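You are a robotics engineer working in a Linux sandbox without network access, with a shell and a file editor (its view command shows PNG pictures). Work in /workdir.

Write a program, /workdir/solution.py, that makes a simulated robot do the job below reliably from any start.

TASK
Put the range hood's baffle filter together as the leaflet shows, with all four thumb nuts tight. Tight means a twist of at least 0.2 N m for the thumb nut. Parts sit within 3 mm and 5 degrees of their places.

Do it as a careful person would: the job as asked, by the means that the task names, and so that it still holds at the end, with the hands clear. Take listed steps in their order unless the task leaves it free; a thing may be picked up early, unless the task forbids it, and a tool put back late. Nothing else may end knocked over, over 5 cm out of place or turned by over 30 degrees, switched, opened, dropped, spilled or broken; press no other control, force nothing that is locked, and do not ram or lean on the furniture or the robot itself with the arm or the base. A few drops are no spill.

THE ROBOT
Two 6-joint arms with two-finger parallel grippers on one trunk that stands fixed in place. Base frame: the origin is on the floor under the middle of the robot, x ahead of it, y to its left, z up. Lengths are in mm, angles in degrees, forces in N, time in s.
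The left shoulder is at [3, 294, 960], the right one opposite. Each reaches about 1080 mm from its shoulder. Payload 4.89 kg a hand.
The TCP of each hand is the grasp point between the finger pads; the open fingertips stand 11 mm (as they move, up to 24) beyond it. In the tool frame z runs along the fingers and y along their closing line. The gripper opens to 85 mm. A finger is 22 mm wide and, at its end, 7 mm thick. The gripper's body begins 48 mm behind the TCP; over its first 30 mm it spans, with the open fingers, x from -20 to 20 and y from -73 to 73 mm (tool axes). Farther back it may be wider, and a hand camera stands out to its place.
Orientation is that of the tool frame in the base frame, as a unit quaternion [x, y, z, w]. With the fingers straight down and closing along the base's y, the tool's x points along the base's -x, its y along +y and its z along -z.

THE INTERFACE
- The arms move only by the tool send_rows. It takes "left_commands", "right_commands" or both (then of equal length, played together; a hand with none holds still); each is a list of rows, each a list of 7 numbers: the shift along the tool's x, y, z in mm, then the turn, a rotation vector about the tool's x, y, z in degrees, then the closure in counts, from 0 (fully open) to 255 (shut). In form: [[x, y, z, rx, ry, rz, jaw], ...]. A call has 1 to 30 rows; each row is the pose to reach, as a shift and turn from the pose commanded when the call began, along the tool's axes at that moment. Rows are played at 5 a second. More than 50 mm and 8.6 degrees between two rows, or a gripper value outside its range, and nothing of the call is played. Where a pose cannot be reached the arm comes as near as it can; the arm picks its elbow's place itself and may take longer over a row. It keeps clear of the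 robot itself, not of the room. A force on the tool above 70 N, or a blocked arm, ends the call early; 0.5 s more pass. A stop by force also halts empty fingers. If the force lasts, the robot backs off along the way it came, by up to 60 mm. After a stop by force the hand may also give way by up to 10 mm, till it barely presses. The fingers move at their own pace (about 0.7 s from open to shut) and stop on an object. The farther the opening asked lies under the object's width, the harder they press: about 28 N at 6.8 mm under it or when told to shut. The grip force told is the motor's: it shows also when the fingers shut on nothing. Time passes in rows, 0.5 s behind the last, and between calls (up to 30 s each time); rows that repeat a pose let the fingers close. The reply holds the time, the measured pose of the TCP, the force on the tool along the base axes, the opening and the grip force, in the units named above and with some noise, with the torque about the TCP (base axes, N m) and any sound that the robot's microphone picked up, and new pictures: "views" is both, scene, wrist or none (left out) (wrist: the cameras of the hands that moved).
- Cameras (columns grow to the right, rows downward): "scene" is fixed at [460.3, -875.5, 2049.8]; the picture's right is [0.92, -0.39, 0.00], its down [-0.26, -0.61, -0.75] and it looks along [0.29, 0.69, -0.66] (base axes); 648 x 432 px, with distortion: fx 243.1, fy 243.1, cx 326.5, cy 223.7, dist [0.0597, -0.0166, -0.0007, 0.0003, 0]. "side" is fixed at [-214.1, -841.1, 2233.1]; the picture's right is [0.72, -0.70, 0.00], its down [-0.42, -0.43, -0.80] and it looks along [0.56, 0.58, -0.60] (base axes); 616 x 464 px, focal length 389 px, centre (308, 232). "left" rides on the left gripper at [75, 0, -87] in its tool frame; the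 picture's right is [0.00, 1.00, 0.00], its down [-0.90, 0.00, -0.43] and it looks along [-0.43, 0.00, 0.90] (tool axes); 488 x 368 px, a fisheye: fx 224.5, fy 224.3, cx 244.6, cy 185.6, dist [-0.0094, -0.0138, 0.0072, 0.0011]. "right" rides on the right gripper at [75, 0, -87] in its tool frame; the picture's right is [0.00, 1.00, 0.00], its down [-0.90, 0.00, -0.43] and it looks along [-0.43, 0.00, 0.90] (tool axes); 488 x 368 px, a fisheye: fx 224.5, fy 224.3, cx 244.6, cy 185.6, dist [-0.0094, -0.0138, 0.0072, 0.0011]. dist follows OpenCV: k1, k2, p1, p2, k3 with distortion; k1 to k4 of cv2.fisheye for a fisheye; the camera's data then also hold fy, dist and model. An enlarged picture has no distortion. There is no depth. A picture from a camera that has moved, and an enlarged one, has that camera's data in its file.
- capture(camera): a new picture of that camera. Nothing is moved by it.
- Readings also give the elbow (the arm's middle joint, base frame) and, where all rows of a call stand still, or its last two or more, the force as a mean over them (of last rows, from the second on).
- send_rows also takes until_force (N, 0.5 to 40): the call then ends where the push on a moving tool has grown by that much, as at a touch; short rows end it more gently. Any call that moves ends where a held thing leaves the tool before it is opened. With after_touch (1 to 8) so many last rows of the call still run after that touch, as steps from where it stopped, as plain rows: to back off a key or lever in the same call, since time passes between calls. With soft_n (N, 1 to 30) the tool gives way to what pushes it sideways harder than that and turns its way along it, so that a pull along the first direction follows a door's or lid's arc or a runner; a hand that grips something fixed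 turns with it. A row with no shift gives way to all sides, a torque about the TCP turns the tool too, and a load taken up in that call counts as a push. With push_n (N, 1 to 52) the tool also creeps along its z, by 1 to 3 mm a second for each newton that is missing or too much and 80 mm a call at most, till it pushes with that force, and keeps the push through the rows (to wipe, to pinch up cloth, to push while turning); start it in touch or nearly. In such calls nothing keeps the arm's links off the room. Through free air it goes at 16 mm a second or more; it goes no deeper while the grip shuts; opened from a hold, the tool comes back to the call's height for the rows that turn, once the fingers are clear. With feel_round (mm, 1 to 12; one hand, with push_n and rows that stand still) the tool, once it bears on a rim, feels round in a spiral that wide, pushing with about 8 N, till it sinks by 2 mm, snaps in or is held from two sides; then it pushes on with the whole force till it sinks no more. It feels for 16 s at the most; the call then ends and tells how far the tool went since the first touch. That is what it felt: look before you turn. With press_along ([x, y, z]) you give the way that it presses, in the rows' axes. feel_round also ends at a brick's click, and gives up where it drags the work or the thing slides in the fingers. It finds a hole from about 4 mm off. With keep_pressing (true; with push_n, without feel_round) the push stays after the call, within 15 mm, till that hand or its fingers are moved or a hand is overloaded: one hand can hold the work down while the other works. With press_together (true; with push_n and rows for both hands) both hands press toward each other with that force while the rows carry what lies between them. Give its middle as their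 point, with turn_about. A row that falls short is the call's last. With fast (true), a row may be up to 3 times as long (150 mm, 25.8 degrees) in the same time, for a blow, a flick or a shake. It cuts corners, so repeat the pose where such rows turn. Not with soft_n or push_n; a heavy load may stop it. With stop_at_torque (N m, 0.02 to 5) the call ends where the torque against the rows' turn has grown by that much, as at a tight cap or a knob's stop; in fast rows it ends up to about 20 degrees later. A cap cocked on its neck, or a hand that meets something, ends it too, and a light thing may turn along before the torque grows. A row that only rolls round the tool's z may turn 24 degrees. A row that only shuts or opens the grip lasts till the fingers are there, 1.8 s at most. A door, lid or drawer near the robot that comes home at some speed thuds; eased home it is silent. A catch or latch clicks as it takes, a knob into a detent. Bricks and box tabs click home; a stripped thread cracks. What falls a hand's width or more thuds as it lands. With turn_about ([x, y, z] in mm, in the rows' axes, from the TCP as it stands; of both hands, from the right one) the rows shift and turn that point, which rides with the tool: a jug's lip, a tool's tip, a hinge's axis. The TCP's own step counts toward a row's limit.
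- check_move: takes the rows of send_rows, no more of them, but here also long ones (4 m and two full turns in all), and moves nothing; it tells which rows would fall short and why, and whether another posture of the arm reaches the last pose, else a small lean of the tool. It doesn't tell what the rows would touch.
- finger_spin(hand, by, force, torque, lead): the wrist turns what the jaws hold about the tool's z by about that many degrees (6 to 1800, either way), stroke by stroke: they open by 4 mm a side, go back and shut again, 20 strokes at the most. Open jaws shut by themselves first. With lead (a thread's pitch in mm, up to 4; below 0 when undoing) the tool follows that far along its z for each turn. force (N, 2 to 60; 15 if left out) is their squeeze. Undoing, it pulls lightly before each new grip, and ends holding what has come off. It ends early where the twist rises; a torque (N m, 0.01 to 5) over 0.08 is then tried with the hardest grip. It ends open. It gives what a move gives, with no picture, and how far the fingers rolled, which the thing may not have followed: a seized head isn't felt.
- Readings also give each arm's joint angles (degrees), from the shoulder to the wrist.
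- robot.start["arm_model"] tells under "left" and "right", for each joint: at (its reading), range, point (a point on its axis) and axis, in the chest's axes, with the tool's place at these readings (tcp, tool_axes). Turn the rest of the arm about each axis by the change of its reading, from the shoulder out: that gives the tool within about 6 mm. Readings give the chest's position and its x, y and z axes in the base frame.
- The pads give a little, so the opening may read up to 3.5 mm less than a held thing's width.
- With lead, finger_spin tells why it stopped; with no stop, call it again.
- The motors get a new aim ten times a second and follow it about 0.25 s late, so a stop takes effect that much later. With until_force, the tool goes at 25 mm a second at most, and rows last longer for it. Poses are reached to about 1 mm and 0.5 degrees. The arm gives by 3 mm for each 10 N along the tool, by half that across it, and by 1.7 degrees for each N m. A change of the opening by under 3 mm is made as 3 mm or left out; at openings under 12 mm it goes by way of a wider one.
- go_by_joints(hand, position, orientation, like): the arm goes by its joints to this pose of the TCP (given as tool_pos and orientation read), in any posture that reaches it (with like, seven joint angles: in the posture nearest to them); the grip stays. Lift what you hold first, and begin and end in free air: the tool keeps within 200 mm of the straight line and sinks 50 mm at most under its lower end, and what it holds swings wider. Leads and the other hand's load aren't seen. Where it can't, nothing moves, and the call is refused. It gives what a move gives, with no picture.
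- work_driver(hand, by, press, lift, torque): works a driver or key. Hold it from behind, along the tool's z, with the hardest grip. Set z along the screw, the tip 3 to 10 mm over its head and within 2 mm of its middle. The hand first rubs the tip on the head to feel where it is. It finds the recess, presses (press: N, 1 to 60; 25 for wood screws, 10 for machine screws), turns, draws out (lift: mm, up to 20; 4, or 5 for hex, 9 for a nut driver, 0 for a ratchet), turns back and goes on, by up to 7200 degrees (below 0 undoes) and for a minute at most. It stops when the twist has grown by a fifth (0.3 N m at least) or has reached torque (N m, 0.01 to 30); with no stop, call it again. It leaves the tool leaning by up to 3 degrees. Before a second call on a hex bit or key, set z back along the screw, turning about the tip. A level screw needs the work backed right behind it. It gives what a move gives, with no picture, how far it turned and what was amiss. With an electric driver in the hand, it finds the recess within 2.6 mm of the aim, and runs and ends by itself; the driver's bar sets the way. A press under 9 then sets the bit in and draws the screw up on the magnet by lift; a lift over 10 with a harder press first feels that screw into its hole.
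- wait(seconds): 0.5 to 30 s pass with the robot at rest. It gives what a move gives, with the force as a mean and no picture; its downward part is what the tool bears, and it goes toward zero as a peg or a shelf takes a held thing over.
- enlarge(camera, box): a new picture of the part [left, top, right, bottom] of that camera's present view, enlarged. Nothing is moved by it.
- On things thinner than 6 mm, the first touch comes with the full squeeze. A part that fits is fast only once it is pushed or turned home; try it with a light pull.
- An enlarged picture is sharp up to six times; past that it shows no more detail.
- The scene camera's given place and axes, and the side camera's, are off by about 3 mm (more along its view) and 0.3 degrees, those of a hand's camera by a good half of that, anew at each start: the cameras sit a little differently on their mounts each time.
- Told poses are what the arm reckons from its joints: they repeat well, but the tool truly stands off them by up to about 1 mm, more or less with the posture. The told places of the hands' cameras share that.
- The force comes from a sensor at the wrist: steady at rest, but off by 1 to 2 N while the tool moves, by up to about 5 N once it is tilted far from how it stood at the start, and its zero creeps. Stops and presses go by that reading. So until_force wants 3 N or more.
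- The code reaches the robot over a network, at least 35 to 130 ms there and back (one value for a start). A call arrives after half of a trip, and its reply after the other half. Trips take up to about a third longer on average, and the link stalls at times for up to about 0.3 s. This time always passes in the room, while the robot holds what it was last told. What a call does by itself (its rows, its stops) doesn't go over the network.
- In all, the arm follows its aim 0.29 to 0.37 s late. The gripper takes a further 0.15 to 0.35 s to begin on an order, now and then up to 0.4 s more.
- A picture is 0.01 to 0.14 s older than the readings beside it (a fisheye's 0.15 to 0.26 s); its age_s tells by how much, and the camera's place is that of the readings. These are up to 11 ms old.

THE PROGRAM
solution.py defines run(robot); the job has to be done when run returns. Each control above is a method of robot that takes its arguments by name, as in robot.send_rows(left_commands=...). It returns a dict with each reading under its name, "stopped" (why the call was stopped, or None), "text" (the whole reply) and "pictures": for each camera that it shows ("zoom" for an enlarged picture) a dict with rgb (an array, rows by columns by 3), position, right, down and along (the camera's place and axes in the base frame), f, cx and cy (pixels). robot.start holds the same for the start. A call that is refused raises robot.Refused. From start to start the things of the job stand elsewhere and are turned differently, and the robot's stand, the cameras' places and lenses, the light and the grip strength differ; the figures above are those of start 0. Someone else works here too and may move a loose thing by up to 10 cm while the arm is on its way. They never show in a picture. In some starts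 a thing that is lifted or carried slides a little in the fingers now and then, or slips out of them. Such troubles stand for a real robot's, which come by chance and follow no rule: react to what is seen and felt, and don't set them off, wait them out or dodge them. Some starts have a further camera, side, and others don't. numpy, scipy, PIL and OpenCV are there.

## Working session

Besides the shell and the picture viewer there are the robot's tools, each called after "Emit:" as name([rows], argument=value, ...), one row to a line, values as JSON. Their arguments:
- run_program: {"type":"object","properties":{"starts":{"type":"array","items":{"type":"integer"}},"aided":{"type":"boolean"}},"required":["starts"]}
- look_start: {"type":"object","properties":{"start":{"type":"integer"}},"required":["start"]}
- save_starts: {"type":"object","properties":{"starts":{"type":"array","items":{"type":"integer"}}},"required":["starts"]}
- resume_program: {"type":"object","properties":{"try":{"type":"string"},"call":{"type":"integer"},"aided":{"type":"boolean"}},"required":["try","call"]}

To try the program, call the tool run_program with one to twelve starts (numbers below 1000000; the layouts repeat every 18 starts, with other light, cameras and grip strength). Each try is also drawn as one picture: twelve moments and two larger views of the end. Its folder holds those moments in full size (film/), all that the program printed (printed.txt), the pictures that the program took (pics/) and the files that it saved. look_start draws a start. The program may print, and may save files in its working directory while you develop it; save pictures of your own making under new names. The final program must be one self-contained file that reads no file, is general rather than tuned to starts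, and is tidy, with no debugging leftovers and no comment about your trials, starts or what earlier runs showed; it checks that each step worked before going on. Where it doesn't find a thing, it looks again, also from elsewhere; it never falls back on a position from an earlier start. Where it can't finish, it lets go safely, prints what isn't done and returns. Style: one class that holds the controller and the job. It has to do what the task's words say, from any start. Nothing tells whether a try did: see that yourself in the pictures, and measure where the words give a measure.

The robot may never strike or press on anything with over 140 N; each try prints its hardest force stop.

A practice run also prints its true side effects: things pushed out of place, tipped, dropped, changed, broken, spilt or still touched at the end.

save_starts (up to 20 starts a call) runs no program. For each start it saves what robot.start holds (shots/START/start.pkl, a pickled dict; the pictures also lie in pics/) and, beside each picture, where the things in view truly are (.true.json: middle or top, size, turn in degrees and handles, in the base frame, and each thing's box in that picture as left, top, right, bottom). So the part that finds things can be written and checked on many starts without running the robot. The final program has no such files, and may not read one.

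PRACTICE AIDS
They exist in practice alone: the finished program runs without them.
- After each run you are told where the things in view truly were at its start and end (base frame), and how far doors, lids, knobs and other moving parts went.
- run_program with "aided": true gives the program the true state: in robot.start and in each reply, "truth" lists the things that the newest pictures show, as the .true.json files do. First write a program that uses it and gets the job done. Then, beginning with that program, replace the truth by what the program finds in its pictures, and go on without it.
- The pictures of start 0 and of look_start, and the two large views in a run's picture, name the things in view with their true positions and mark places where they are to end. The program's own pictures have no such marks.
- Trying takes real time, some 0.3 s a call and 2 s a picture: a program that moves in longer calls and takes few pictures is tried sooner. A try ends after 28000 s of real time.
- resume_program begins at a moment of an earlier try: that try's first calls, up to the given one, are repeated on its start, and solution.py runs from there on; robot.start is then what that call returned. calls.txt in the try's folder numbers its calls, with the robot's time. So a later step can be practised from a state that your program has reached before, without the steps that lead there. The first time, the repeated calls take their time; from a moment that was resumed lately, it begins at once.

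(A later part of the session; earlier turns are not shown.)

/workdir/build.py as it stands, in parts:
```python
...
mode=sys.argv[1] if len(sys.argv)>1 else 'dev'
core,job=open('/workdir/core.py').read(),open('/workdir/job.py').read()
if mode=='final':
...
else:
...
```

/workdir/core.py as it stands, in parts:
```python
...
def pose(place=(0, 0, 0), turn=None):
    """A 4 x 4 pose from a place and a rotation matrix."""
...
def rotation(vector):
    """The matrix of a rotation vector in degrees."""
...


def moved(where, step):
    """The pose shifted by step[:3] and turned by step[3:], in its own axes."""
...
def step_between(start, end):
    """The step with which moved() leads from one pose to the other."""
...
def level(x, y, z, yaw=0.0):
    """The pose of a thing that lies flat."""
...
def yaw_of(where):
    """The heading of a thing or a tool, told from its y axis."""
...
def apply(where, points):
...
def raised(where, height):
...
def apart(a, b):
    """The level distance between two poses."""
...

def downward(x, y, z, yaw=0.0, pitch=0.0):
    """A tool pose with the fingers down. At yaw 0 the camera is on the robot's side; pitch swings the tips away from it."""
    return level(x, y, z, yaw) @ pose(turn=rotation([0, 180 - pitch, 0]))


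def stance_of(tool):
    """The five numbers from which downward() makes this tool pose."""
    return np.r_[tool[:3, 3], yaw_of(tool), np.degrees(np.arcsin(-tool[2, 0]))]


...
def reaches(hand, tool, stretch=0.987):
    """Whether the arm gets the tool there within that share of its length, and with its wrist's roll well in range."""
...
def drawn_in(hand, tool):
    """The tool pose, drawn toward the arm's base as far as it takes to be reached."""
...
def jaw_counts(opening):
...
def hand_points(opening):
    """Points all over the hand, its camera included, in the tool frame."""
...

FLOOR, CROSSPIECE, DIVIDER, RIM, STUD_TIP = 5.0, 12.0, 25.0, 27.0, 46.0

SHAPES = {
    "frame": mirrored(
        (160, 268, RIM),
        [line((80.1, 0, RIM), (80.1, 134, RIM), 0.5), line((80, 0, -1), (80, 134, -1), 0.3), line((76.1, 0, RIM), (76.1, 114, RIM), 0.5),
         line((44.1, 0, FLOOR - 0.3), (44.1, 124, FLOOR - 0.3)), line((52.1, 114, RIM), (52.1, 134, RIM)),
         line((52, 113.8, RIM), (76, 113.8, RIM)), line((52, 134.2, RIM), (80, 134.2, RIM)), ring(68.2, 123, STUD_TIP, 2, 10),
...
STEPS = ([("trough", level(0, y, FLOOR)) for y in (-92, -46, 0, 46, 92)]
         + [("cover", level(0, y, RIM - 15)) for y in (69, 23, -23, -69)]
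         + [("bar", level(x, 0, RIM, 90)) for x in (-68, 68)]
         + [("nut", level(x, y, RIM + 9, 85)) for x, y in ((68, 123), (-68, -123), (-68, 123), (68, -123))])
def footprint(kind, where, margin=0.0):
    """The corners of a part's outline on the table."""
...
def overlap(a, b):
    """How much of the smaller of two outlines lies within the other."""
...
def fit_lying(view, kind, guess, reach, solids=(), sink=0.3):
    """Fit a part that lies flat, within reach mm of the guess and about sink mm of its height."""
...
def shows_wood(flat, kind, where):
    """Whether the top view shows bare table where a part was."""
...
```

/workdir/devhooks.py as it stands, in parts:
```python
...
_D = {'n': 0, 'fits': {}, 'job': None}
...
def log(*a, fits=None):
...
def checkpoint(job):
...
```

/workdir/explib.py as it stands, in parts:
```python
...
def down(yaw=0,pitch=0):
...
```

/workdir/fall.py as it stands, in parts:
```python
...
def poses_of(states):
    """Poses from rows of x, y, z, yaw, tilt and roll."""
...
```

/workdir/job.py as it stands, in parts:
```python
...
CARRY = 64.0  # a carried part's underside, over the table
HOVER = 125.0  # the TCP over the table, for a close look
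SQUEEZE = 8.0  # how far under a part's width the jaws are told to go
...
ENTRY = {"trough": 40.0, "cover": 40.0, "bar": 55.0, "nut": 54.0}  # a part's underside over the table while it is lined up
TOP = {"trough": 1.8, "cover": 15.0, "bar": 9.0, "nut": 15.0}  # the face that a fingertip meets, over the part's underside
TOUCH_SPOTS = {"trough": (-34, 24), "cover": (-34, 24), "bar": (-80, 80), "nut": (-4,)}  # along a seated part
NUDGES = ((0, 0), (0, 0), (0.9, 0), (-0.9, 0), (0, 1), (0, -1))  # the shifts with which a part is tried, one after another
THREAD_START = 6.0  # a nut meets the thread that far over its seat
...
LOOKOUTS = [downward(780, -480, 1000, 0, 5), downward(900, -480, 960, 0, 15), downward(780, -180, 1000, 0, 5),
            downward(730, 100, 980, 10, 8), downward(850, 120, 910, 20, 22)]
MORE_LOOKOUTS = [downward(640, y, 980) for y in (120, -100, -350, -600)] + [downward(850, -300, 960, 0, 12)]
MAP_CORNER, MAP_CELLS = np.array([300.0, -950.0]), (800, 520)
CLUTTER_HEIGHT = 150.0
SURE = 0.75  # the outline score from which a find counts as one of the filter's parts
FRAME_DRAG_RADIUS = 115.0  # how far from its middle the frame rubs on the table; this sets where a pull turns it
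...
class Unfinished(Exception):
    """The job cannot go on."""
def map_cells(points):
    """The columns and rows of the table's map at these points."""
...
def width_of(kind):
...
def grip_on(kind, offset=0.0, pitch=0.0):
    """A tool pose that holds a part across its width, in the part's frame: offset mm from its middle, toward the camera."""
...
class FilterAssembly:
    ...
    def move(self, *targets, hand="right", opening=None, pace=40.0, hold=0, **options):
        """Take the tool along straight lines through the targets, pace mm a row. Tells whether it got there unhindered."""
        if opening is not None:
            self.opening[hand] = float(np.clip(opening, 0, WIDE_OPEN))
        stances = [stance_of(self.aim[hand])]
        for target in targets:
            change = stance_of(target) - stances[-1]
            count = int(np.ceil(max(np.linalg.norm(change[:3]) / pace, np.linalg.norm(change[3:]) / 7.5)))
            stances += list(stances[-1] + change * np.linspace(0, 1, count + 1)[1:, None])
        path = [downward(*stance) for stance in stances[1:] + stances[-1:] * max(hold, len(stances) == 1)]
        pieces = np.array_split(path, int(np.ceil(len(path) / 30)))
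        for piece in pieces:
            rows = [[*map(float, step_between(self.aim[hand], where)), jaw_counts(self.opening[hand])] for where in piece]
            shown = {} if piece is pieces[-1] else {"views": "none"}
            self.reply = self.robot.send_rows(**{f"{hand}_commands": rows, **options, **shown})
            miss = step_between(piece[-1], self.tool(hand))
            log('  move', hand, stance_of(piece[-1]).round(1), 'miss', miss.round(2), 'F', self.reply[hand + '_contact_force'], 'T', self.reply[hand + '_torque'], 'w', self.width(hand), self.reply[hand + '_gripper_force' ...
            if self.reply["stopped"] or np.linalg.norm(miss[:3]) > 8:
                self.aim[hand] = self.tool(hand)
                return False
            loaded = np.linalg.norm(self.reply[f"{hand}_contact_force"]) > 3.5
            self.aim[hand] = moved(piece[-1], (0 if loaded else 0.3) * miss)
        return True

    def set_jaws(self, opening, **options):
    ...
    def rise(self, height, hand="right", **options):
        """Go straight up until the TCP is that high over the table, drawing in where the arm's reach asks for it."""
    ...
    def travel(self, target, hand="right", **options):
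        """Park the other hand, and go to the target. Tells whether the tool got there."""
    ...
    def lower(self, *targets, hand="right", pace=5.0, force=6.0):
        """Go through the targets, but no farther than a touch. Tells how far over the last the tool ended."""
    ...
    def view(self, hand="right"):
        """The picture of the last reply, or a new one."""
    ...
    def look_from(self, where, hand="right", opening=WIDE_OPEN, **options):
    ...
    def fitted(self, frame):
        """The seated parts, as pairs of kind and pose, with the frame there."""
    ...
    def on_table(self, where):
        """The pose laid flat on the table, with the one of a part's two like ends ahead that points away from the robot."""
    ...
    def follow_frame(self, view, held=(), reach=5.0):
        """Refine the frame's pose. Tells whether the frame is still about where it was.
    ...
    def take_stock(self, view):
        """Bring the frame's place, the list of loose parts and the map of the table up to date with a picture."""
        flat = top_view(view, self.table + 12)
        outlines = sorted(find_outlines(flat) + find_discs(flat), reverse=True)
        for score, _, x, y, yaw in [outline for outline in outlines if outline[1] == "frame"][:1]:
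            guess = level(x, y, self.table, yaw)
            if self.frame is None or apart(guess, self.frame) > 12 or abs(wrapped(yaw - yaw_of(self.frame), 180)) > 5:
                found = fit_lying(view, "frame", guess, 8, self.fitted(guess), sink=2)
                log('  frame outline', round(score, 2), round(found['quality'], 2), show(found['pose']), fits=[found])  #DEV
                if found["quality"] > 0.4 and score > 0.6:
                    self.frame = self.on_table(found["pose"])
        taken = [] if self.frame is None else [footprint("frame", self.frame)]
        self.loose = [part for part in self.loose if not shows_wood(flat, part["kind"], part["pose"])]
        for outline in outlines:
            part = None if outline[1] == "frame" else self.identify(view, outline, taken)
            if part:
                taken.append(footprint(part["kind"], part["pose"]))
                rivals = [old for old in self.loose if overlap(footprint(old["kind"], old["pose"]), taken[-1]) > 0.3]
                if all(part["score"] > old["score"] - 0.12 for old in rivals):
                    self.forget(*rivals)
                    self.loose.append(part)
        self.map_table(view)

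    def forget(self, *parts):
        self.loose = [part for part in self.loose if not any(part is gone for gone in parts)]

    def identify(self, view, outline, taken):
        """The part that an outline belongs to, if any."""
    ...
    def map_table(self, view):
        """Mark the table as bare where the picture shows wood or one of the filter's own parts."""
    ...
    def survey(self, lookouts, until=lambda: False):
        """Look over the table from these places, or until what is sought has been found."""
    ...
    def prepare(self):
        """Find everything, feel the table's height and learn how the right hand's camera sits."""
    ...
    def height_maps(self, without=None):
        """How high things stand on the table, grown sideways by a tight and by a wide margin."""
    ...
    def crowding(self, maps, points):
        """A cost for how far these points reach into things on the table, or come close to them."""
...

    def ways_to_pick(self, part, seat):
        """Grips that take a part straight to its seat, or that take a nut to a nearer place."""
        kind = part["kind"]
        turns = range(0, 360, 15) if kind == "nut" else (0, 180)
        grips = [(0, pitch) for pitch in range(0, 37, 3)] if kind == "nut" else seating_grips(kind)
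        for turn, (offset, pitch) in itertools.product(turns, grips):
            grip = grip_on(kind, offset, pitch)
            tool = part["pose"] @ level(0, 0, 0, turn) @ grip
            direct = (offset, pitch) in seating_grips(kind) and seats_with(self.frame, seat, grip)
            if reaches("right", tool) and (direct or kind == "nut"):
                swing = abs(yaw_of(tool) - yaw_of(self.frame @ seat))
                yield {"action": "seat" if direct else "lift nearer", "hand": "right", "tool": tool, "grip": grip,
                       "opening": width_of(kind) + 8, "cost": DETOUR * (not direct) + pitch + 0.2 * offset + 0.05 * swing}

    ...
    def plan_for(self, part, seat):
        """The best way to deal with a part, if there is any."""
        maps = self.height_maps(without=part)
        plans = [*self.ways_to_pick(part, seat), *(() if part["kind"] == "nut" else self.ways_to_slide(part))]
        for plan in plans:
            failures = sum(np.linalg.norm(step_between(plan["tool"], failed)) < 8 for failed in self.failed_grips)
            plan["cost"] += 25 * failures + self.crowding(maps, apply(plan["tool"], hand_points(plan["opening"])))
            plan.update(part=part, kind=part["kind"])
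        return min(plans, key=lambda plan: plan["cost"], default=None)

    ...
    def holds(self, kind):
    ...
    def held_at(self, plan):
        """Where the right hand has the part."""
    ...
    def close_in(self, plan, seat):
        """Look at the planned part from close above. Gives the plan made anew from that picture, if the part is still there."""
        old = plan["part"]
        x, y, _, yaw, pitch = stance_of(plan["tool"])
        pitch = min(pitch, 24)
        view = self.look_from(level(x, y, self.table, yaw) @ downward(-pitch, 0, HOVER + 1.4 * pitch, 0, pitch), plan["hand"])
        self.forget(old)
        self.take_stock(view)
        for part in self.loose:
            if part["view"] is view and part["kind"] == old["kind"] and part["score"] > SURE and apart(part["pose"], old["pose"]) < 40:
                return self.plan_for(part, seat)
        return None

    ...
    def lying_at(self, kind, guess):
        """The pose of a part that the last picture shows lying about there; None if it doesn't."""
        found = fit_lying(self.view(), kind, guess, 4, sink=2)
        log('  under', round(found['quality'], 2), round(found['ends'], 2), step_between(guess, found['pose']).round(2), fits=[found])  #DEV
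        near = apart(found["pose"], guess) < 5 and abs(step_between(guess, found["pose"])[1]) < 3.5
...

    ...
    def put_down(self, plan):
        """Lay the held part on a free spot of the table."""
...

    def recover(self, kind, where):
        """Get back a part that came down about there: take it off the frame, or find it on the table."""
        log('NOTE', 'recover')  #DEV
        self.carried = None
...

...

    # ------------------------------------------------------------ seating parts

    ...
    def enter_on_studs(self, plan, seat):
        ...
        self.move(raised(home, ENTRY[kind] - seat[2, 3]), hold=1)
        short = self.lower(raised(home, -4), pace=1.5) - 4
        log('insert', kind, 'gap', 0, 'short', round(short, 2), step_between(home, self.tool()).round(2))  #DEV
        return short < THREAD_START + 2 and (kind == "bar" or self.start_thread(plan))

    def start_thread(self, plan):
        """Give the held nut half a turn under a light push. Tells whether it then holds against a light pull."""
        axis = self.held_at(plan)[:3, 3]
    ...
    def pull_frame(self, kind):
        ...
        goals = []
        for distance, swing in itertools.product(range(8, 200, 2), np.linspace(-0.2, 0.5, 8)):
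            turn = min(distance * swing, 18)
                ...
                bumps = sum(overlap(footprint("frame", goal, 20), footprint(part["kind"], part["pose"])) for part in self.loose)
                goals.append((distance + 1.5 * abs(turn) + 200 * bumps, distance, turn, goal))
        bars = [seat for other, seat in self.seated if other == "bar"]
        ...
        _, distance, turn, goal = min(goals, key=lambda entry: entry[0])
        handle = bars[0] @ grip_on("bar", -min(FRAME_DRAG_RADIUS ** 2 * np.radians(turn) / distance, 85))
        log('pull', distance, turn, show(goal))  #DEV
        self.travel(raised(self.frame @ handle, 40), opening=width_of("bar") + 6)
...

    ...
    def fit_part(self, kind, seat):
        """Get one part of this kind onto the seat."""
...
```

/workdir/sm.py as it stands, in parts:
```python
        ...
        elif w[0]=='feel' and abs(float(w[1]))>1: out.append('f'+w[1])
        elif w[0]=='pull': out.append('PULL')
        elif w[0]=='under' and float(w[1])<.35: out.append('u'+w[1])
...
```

View /workdir/v/a.png

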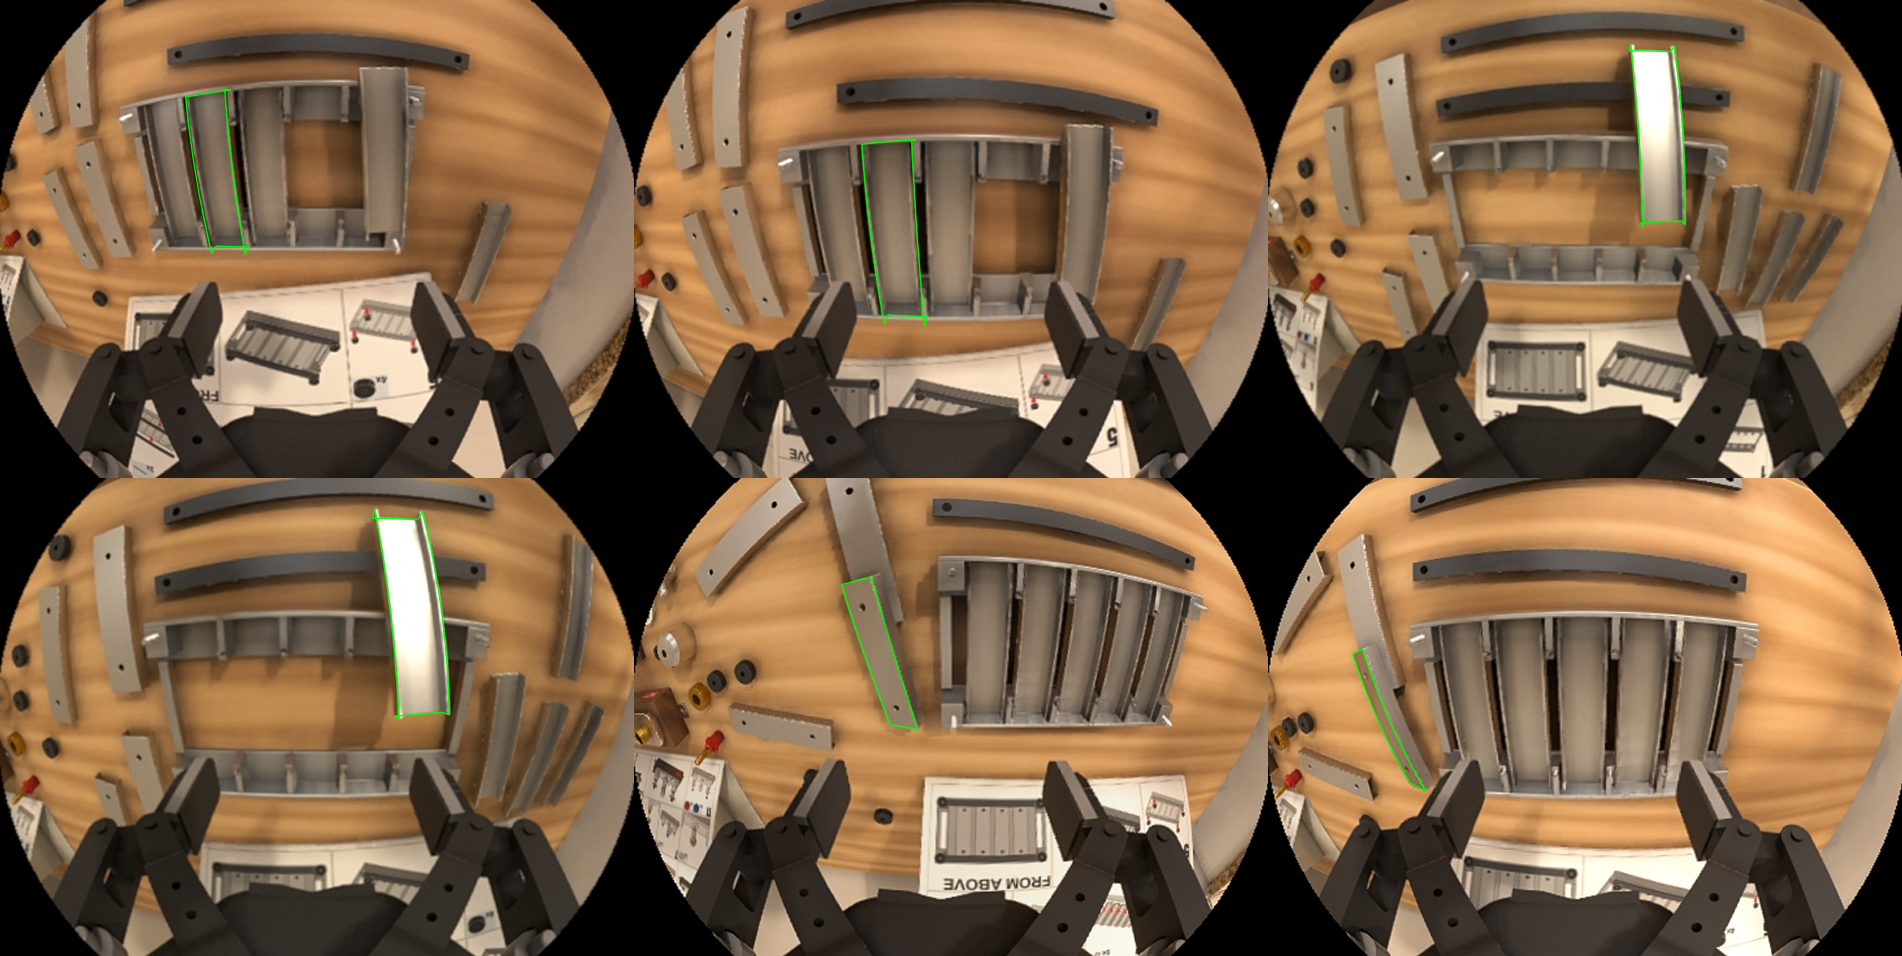

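```bash
cd /workdir && python3 - <<'EOF'
s=open('core.py').read()
s=s.replace('''def downward(x, y, z, yaw=0.0, pitch=0.0):
    """A tool pose with the fingers down. At yaw 0 the camera is on the robot's side; pitch swings the tips away from it."""
    return level(x, y, z, yaw) @ pose(turn=rotation([0, 180 - pitch, 0]))


def stance_of(tool):
    """The five numbers from which downward() makes this tool pose."""
    return np.r_[tool[:3, 3], yaw_of(tool), np.degrees(np.arcsin(-tool[2, 0]))]
''','''def downward(x, y, z, yaw=0.0, pitch=0.0, bank=0.0):
    """A tool pose with the fingers down. At yaw 0 the camera is on the robot's side; pitch swings the tips away from it."""
    return level(x, y, z, yaw) @ pose(turn=rotation([bank, 0, 0]) @ rotation([0, 180 - pitch, 0]))


def stance_of(tool):
    """The six numbers from which downward() makes this tool pose."""
    return np.r_[tool[:3, 3], yaw_of(tool), np.degrees([np.arctan2(-tool[2, 0], -tool[2, 2]), np.arcsin(tool[2, 1])])]
''')
s=s.replace('''FLOOR, CROSSPIECE, DIVIDER, RIM, STUD_TIP = 5.0, 12.0, 25.0, 27.0, 46.0
''','''FLOOR, CROSSPIECE, DIVIDER, RIM, STUD_TIP = 5.0, 12.0, 25.0, 27.0, 46.0
TOP = {"trough": 1.8, "cover": 15.0, "bar": 9.0, "nut": 15.0}  # a part's plain upper face, over its underside
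''')
open('core.py','w').write(s)

s=open('job.py').read()
s=s.replace('''TOP = {"trough": 1.8, "cover": 15.0, "bar": 9.0, "nut": 15.0}  # the face that a fingertip meets, over the part's underside
''','')
s=s.replace("x, y, _, yaw, pitch = stance_of(plan[\"tool\"])","x, y, _, yaw, pitch, _ = stance_of(plan[\"tool\"])")
s=s.replace('''            if self.reply["stopped"] or np.linalg.norm(miss[:3]) > 8:
                self.aim[hand] = self.tool(hand)
                return False
            loaded = np.linalg.norm(self.reply[f"{hand}_contact_force"]) > 3.5
            self.aim[hand] = moved(piece[-1], (0 if loaded else 0.3) * miss)
''','''            if self.reply["stopped"] or np.linalg.norm(miss[:3]) > 8:
                self.aim[hand] = self.tool(hand)
                return False
            loaded = np.linalg.norm(self.reply[f"{hand}_contact_force"]) > 3.5
            self.aim[hand] = moved(piece[-1], (1 if "push_n" in options else 0 if loaded else 0.3) * miss)
''')
s=s.replace("found = fit_lying(self.view(), kind, guess, 4, sink=2)","found = fit_lying(self.view(), kind, guess, 4, sink=0.15)")
# ghosts on the frame
s=s.replace('''        self.loose = [part for part in self.loose if not shows_wood(flat, part["kind"], part["pose"])]
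''','''        self.loose = [part for part in self.loose if not shows_wood(flat, part["kind"], part["pose"])]
''')
s=s.replace('''                    self.loose.append(part)
        self.map_table(view)
''','''                    self.loose.append(part)
        self.forget(*(part for part in self.loose if self.on_frame(part["kind"], part["pose"])))
        self.map_table(view)

    def on_frame(self, kind, where):
        return self.frame is not None and overlap(footprint(kind, where), footprint("frame", self.frame)) > 0.3
''')
s=s.replace("range(8, 200, 2)","range(10, 120, 2)").replace("+ 200 * bumps","+ 40 * bumps")
s=s.replace('''        handle = bars[0] @ grip_on("bar", -min(FRAME_DRAG_RADIUS ** 2 * np.radians(turn) / distance, 85))
''','''        lever = FRAME_DRAG_RADIUS ** 2 * np.radians(turn) / distance
        handle = bars[0] @ grip_on("bar", -min((0, 46, 92), key=lambda between_pins: abs(between_pins - lever)))
''')
a=s.index('    def recover(self, kind, where):'); b=s.index('    # ------------------------------------------------------------ seating parts')
s=s[:a]+'''    def accounted_for(self, kind):
        """Whether all parts of a kind are either seated or known to lie on the table."""
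        known = [part["kind"] for part in self.loose if part["score"] > SURE] + [other for other, _ in self.seated]
        return known.count(kind) >= [other for other, _ in STEPS].count(kind)

    def recover(self, kind, where):
        """Find a part that came down about there; if it lies on other things, lay it back on the table."""
        log('NOTE', 'recover')  #DEV
        self.carried = None
        self.rise(HOVER)
        for radius, turns in SEARCHES:
            views = [self.look_from(level(*where[:2, 3], self.table, turn) @ downward(-20, 0, 60 + radius)) for turn in turns]
            self.follow_frame(views[-1], reach=8)
            fallen = None if kind == "nut" else self.find_fallen(views, kind, where, radius)
            if fallen is not None and fallen[2, 3] > self.table + 3:
                if self.retrieve(kind, fallen):
                    return
                where = fallen
                continue
            self.take_stock(views[-1])
            if radius > SEARCHES[0][0]:
                self.survey(LOOKOUTS + MORE_LOOKOUTS, until=lambda: self.accounted_for(kind))
            if self.accounted_for(kind):
                return
        raise Unfinished(f"a {kind} that slipped from the fingers was not got back")

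    def find_fallen(self, views, kind, where, radius):
        """The pose of a part, other than the known ones, that these pictures show within radius of that place; or None."""
        _, heights = self.height_maps()
        known = [w for k, w in self.fitted(self.frame)] + [p["pose"] for p in self.loose]
        states, scores = find_fallen(views, kind, where[:3, 3], radius, lambda points: self.table + heights[tuple(np.moveaxis(map_cells(points), -1, 0)[::-1])], known)
        log('  fallen', states[0].round(1), scores[0].round(2))  #DEV
        return poses_of(states[:1])[0] if scores[0] > 0.3 else None

    def retrieve(self, kind, where):
        """Take a part from where it lies, however tilted, and lay it on the table. Tells whether it was got hold of."""
        maps, plans = self.height_maps(), []
        for turn, offset, pitch, room in itertools.product((0, 180), (0, 22, -22, 44, -44), (0, 10, 20, 30), (5, 10, 18)):
            grip = grip_on(kind, offset, pitch)
            tool, opening = where @ level(0, 0, 0, turn) @ grip, width_of(kind) + room
            if reaches("right", tool):
                cost = 0.15 * abs(offset) + 0.3 * pitch - 0.5 * room + self.hindrance(maps, tool, opening)
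                plans.append({"action": "lift nearer", "hand": "right", "kind": kind, "part": {"pose": self.on_table(where)},
                              "grip": grip, "tool": tool, "opening": opening, "cost": cost})
        if not plans:
            return False
        plan = min(plans, key=lambda plan: plan["cost"])
        log('retrieve', stance_of(plan['tool']).round(1), stance_of(plan['grip']).round(1), plan['opening'], round(plan['cost'], 1))  #DEV
        before = moved(plan["tool"], (0, 0, -30, 0, 0, 0))
        self.travel(drawn_in("right", raised(before, 35)), opening=plan["opening"])
        if self.lower(before, plan["tool"], pace=3) < 6:
            self.set_jaws(width_of(kind) - SQUEEZE)
            if self.holds(kind) and self.rise(HOVER, pace=5, until_force=12):
                self.carried = plan
                self.put_down(plan)
                return True
            self.set_jaws(plan["opening"])
        log('NOTE', 'noretrieve')  #DEV
        self.failed_grips.append(plan["tool"])
        self.rise(HOVER, pace=10)
        return False

'''+s[b:]
s=s.replace('''    def ways_to_pick(self, part, seat):''','''    def hindrance(self, maps, tool, opening):
        """A cost for things in the hand's way with the tool there, and for each time that this grip has failed."""
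        failures = sum(np.linalg.norm(step_between(tool, failed)) < 8 for failed in self.failed_grips)
        return 25 * failures + self.crowding(maps, apply(tool, hand_points(opening)))

    def ways_to_pick(self, part, seat):''')
s=s.replace('''            failures = sum(np.linalg.norm(step_between(plan["tool"], failed)) < 8 for failed in self.failed_grips)
            plan["cost"] += 25 * failures + self.crowding(maps, apply(plan["tool"], hand_points(plan["opening"])))
''','''            plan["cost"] += self.hindrance(maps, plan["tool"], plan["opening"])
''')
s=s.replace('''MAP_CORNER, MAP_CELLS''','''SEARCHES = [(110, (60, -60, 0)), (110, (-40, 80, 20)), (170, (50, -70, 0)), (110, (-60, 60, 0)), (170, (-30, 80, 25)), (110, (70, -50, 10))]
MAP_CORNER, MAP_CELLS''',1)
s=s.replace('''        short = self.lower(raised(home, -4), pace=1.5) - 4
''','''        short = self.lower(raised(home, -4), pace=1.5) - 4
        if kind == "nut" and THREAD_START + 1.2 < short < THREAD_START + 7:
            log('NOTE', 'round', round(short, 1))  #DEV
            self.move(hold=3, push_n=6, feel_round=3)
            short = self.tool()[2, 3] - home[2, 3]
''')
open('job.py','w').write(s)
b=open('build.py').read()
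b=b.replace("core,job=open('/workdir/core.py').read(),","core,job=open('/workdir/core.py').read()+'\\n'+open('/workdir/fall.py').read(),")
open('build.py','w').write(b)
EOF
grep -n "self.recover(" -B3 job.py | head -60
cat > x6.py <<'EOF'
NAMES={'trough':'trough','cover':'cover','bar':'clamp bar'}
class Drop(FilterAssembly):
    rng=None; drops={}
    def line_up(self, plan, seat, height):
        if self.rng is None: self.rng=np.random.default_rng(int(abs(self.frame[0,3]*1000))%100000)
        n=len(self.seated)
        if height==CARRY and plan['kind']!='nut' and self.drops.get(n,0)<1:
            self.drops[n]=1
            target=raised(self.frame@seat,height-seat[2,3])@plan['grip']
            a,b=stance_of(self.aim['right']),stance_of(target)
            count=int(np.ceil(max(np.linalg.norm((b-a)[:3])/30,np.linalg.norm((b-a)[3:])/7.5)))
            k=int(self.rng.integers(max(1,count//3),count+3))
            w=width_of(plan['kind'])
            rows=[[*map(float,step_between(self.aim['right'],downward(*(a+(b-a)*min(1,(i+1)/count))))),jaw_counts(w-8 if i<k else w+6)] for i in range(k+2)]
            self.reply=self.robot.send_rows(right_commands=rows[:30]); self.aim['right']=self.tool()
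            self.set_jaws(w-8)
            log('NOTE','drop',k,count)
            return False
        return super().line_up(plan,seat,height)
    def find_fallen(self,views,kind,where,radius):
        first=_D['n']-2
        T=[t for t in self.reply.get('truth') or [] if NAMES[kind] in t['name']]
        known=[w for k,w in self.fitted(self.frame) if k==kind]+[p['pose'] for p in self.loose if p['kind']==kind]
        t=max(T,key=lambda t:min([np.linalg.norm(np.array(t['centre'])-w[:3,3]-(0,0,7)) for w in known]+[300]),default=None)
        pickle.dump({'views':[first,first+1,first+2],'kind':kind,'where':where,'radius':radius,'truth':t,'heights':self.height_maps()[1].astype(np.uint8),'table':self.table,'frame':self.frame,'seated':list(self.seated),'loose':[(p['kind'],p['pose']) for p in self.loose]},open(f'case{first:03d}.pkl','wb'))
        found=super().find_fallen(views,kind,where,radius)
        err=99 if found is None or t is None else np.linalg.norm(apply(found,(0,0,SHAPES[kind]['size'][2]/2))-t['centre'])
        log('NOTE','truth',t and t['centre'],t and t['yaw'],t and t['tilt'],'err',round(err,1))
        if err>7 and t: found=super().find_fallen(views,kind,pose(t['centre']),8)
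        return found
    def assemble(self):
        self.prepare()
        for kind, seat in STEPS[:11]:
            checkpoint(self); self.fit_part(kind, seat)
def run(robot): Drop(robot).run()
EOF
python3 build.py dev - x6.py
```

```text
498-        if self.holds(kind):
499-            self.allow_for_slide(plan, self.tool() @ seen_in_hand)
500-            return True
501:        self.recover(kind, self.held_at(plan))
--
517-            tool = spot @ plan["grip"]
518-            self.travel(drawn_in("right", raised(tool, CARRY)), pace=30)
519-            if not self.holds(kind):
520:                self.recover(kind, self.held_at(plan))
--
697-                self.move(raised(self.aim["right"], 32), pace=10)
698-                if np.all(np.abs(self.heights(kind, self.frame @ seat)) < 2.2):
699-                    return True
700:        self.recover(kind, where)
```

```bash
cd /workdir && python3 - <<'EOF'
s=open('job.py').read()
s=s.replace('self.recover(kind, self.held_at(plan))','self.recover(plan, self.held_at(plan))').replace('self.recover(kind, where)','self.recover(plan, where)')
s=s.replace('''    def recover(self, kind, where):
        """Find a part that came down about there; if it lies on other things, lay it back on the table."""
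        log('NOTE', 'recover')  #DEV
        self.carried = None
''','''    def recover(self, plan, where):
        """Find a part that came down there or a little way back; if it lies on other things, lay it back on the table."""
        log('NOTE', 'recover')  #DEV
        kind, origin, self.carried = plan["kind"], plan["part"]["pose"], None
        where = pose(where[:3, 3] + (origin - where)[:3, 3] * 40 / max(apart(origin, where), 40))
''')
open('job.py','w').write(s)
EOF
python3 build.py dev - x6.py; sed -i "s/elif w\[0\]=='pull'/elif w[0]=='retrieve': out.append('R')\n        elif w[0]=='fallen': out.append('F'+w[-1])\n        elif w[0]=='pull'/" sm.py
```

```text
(no output)
```

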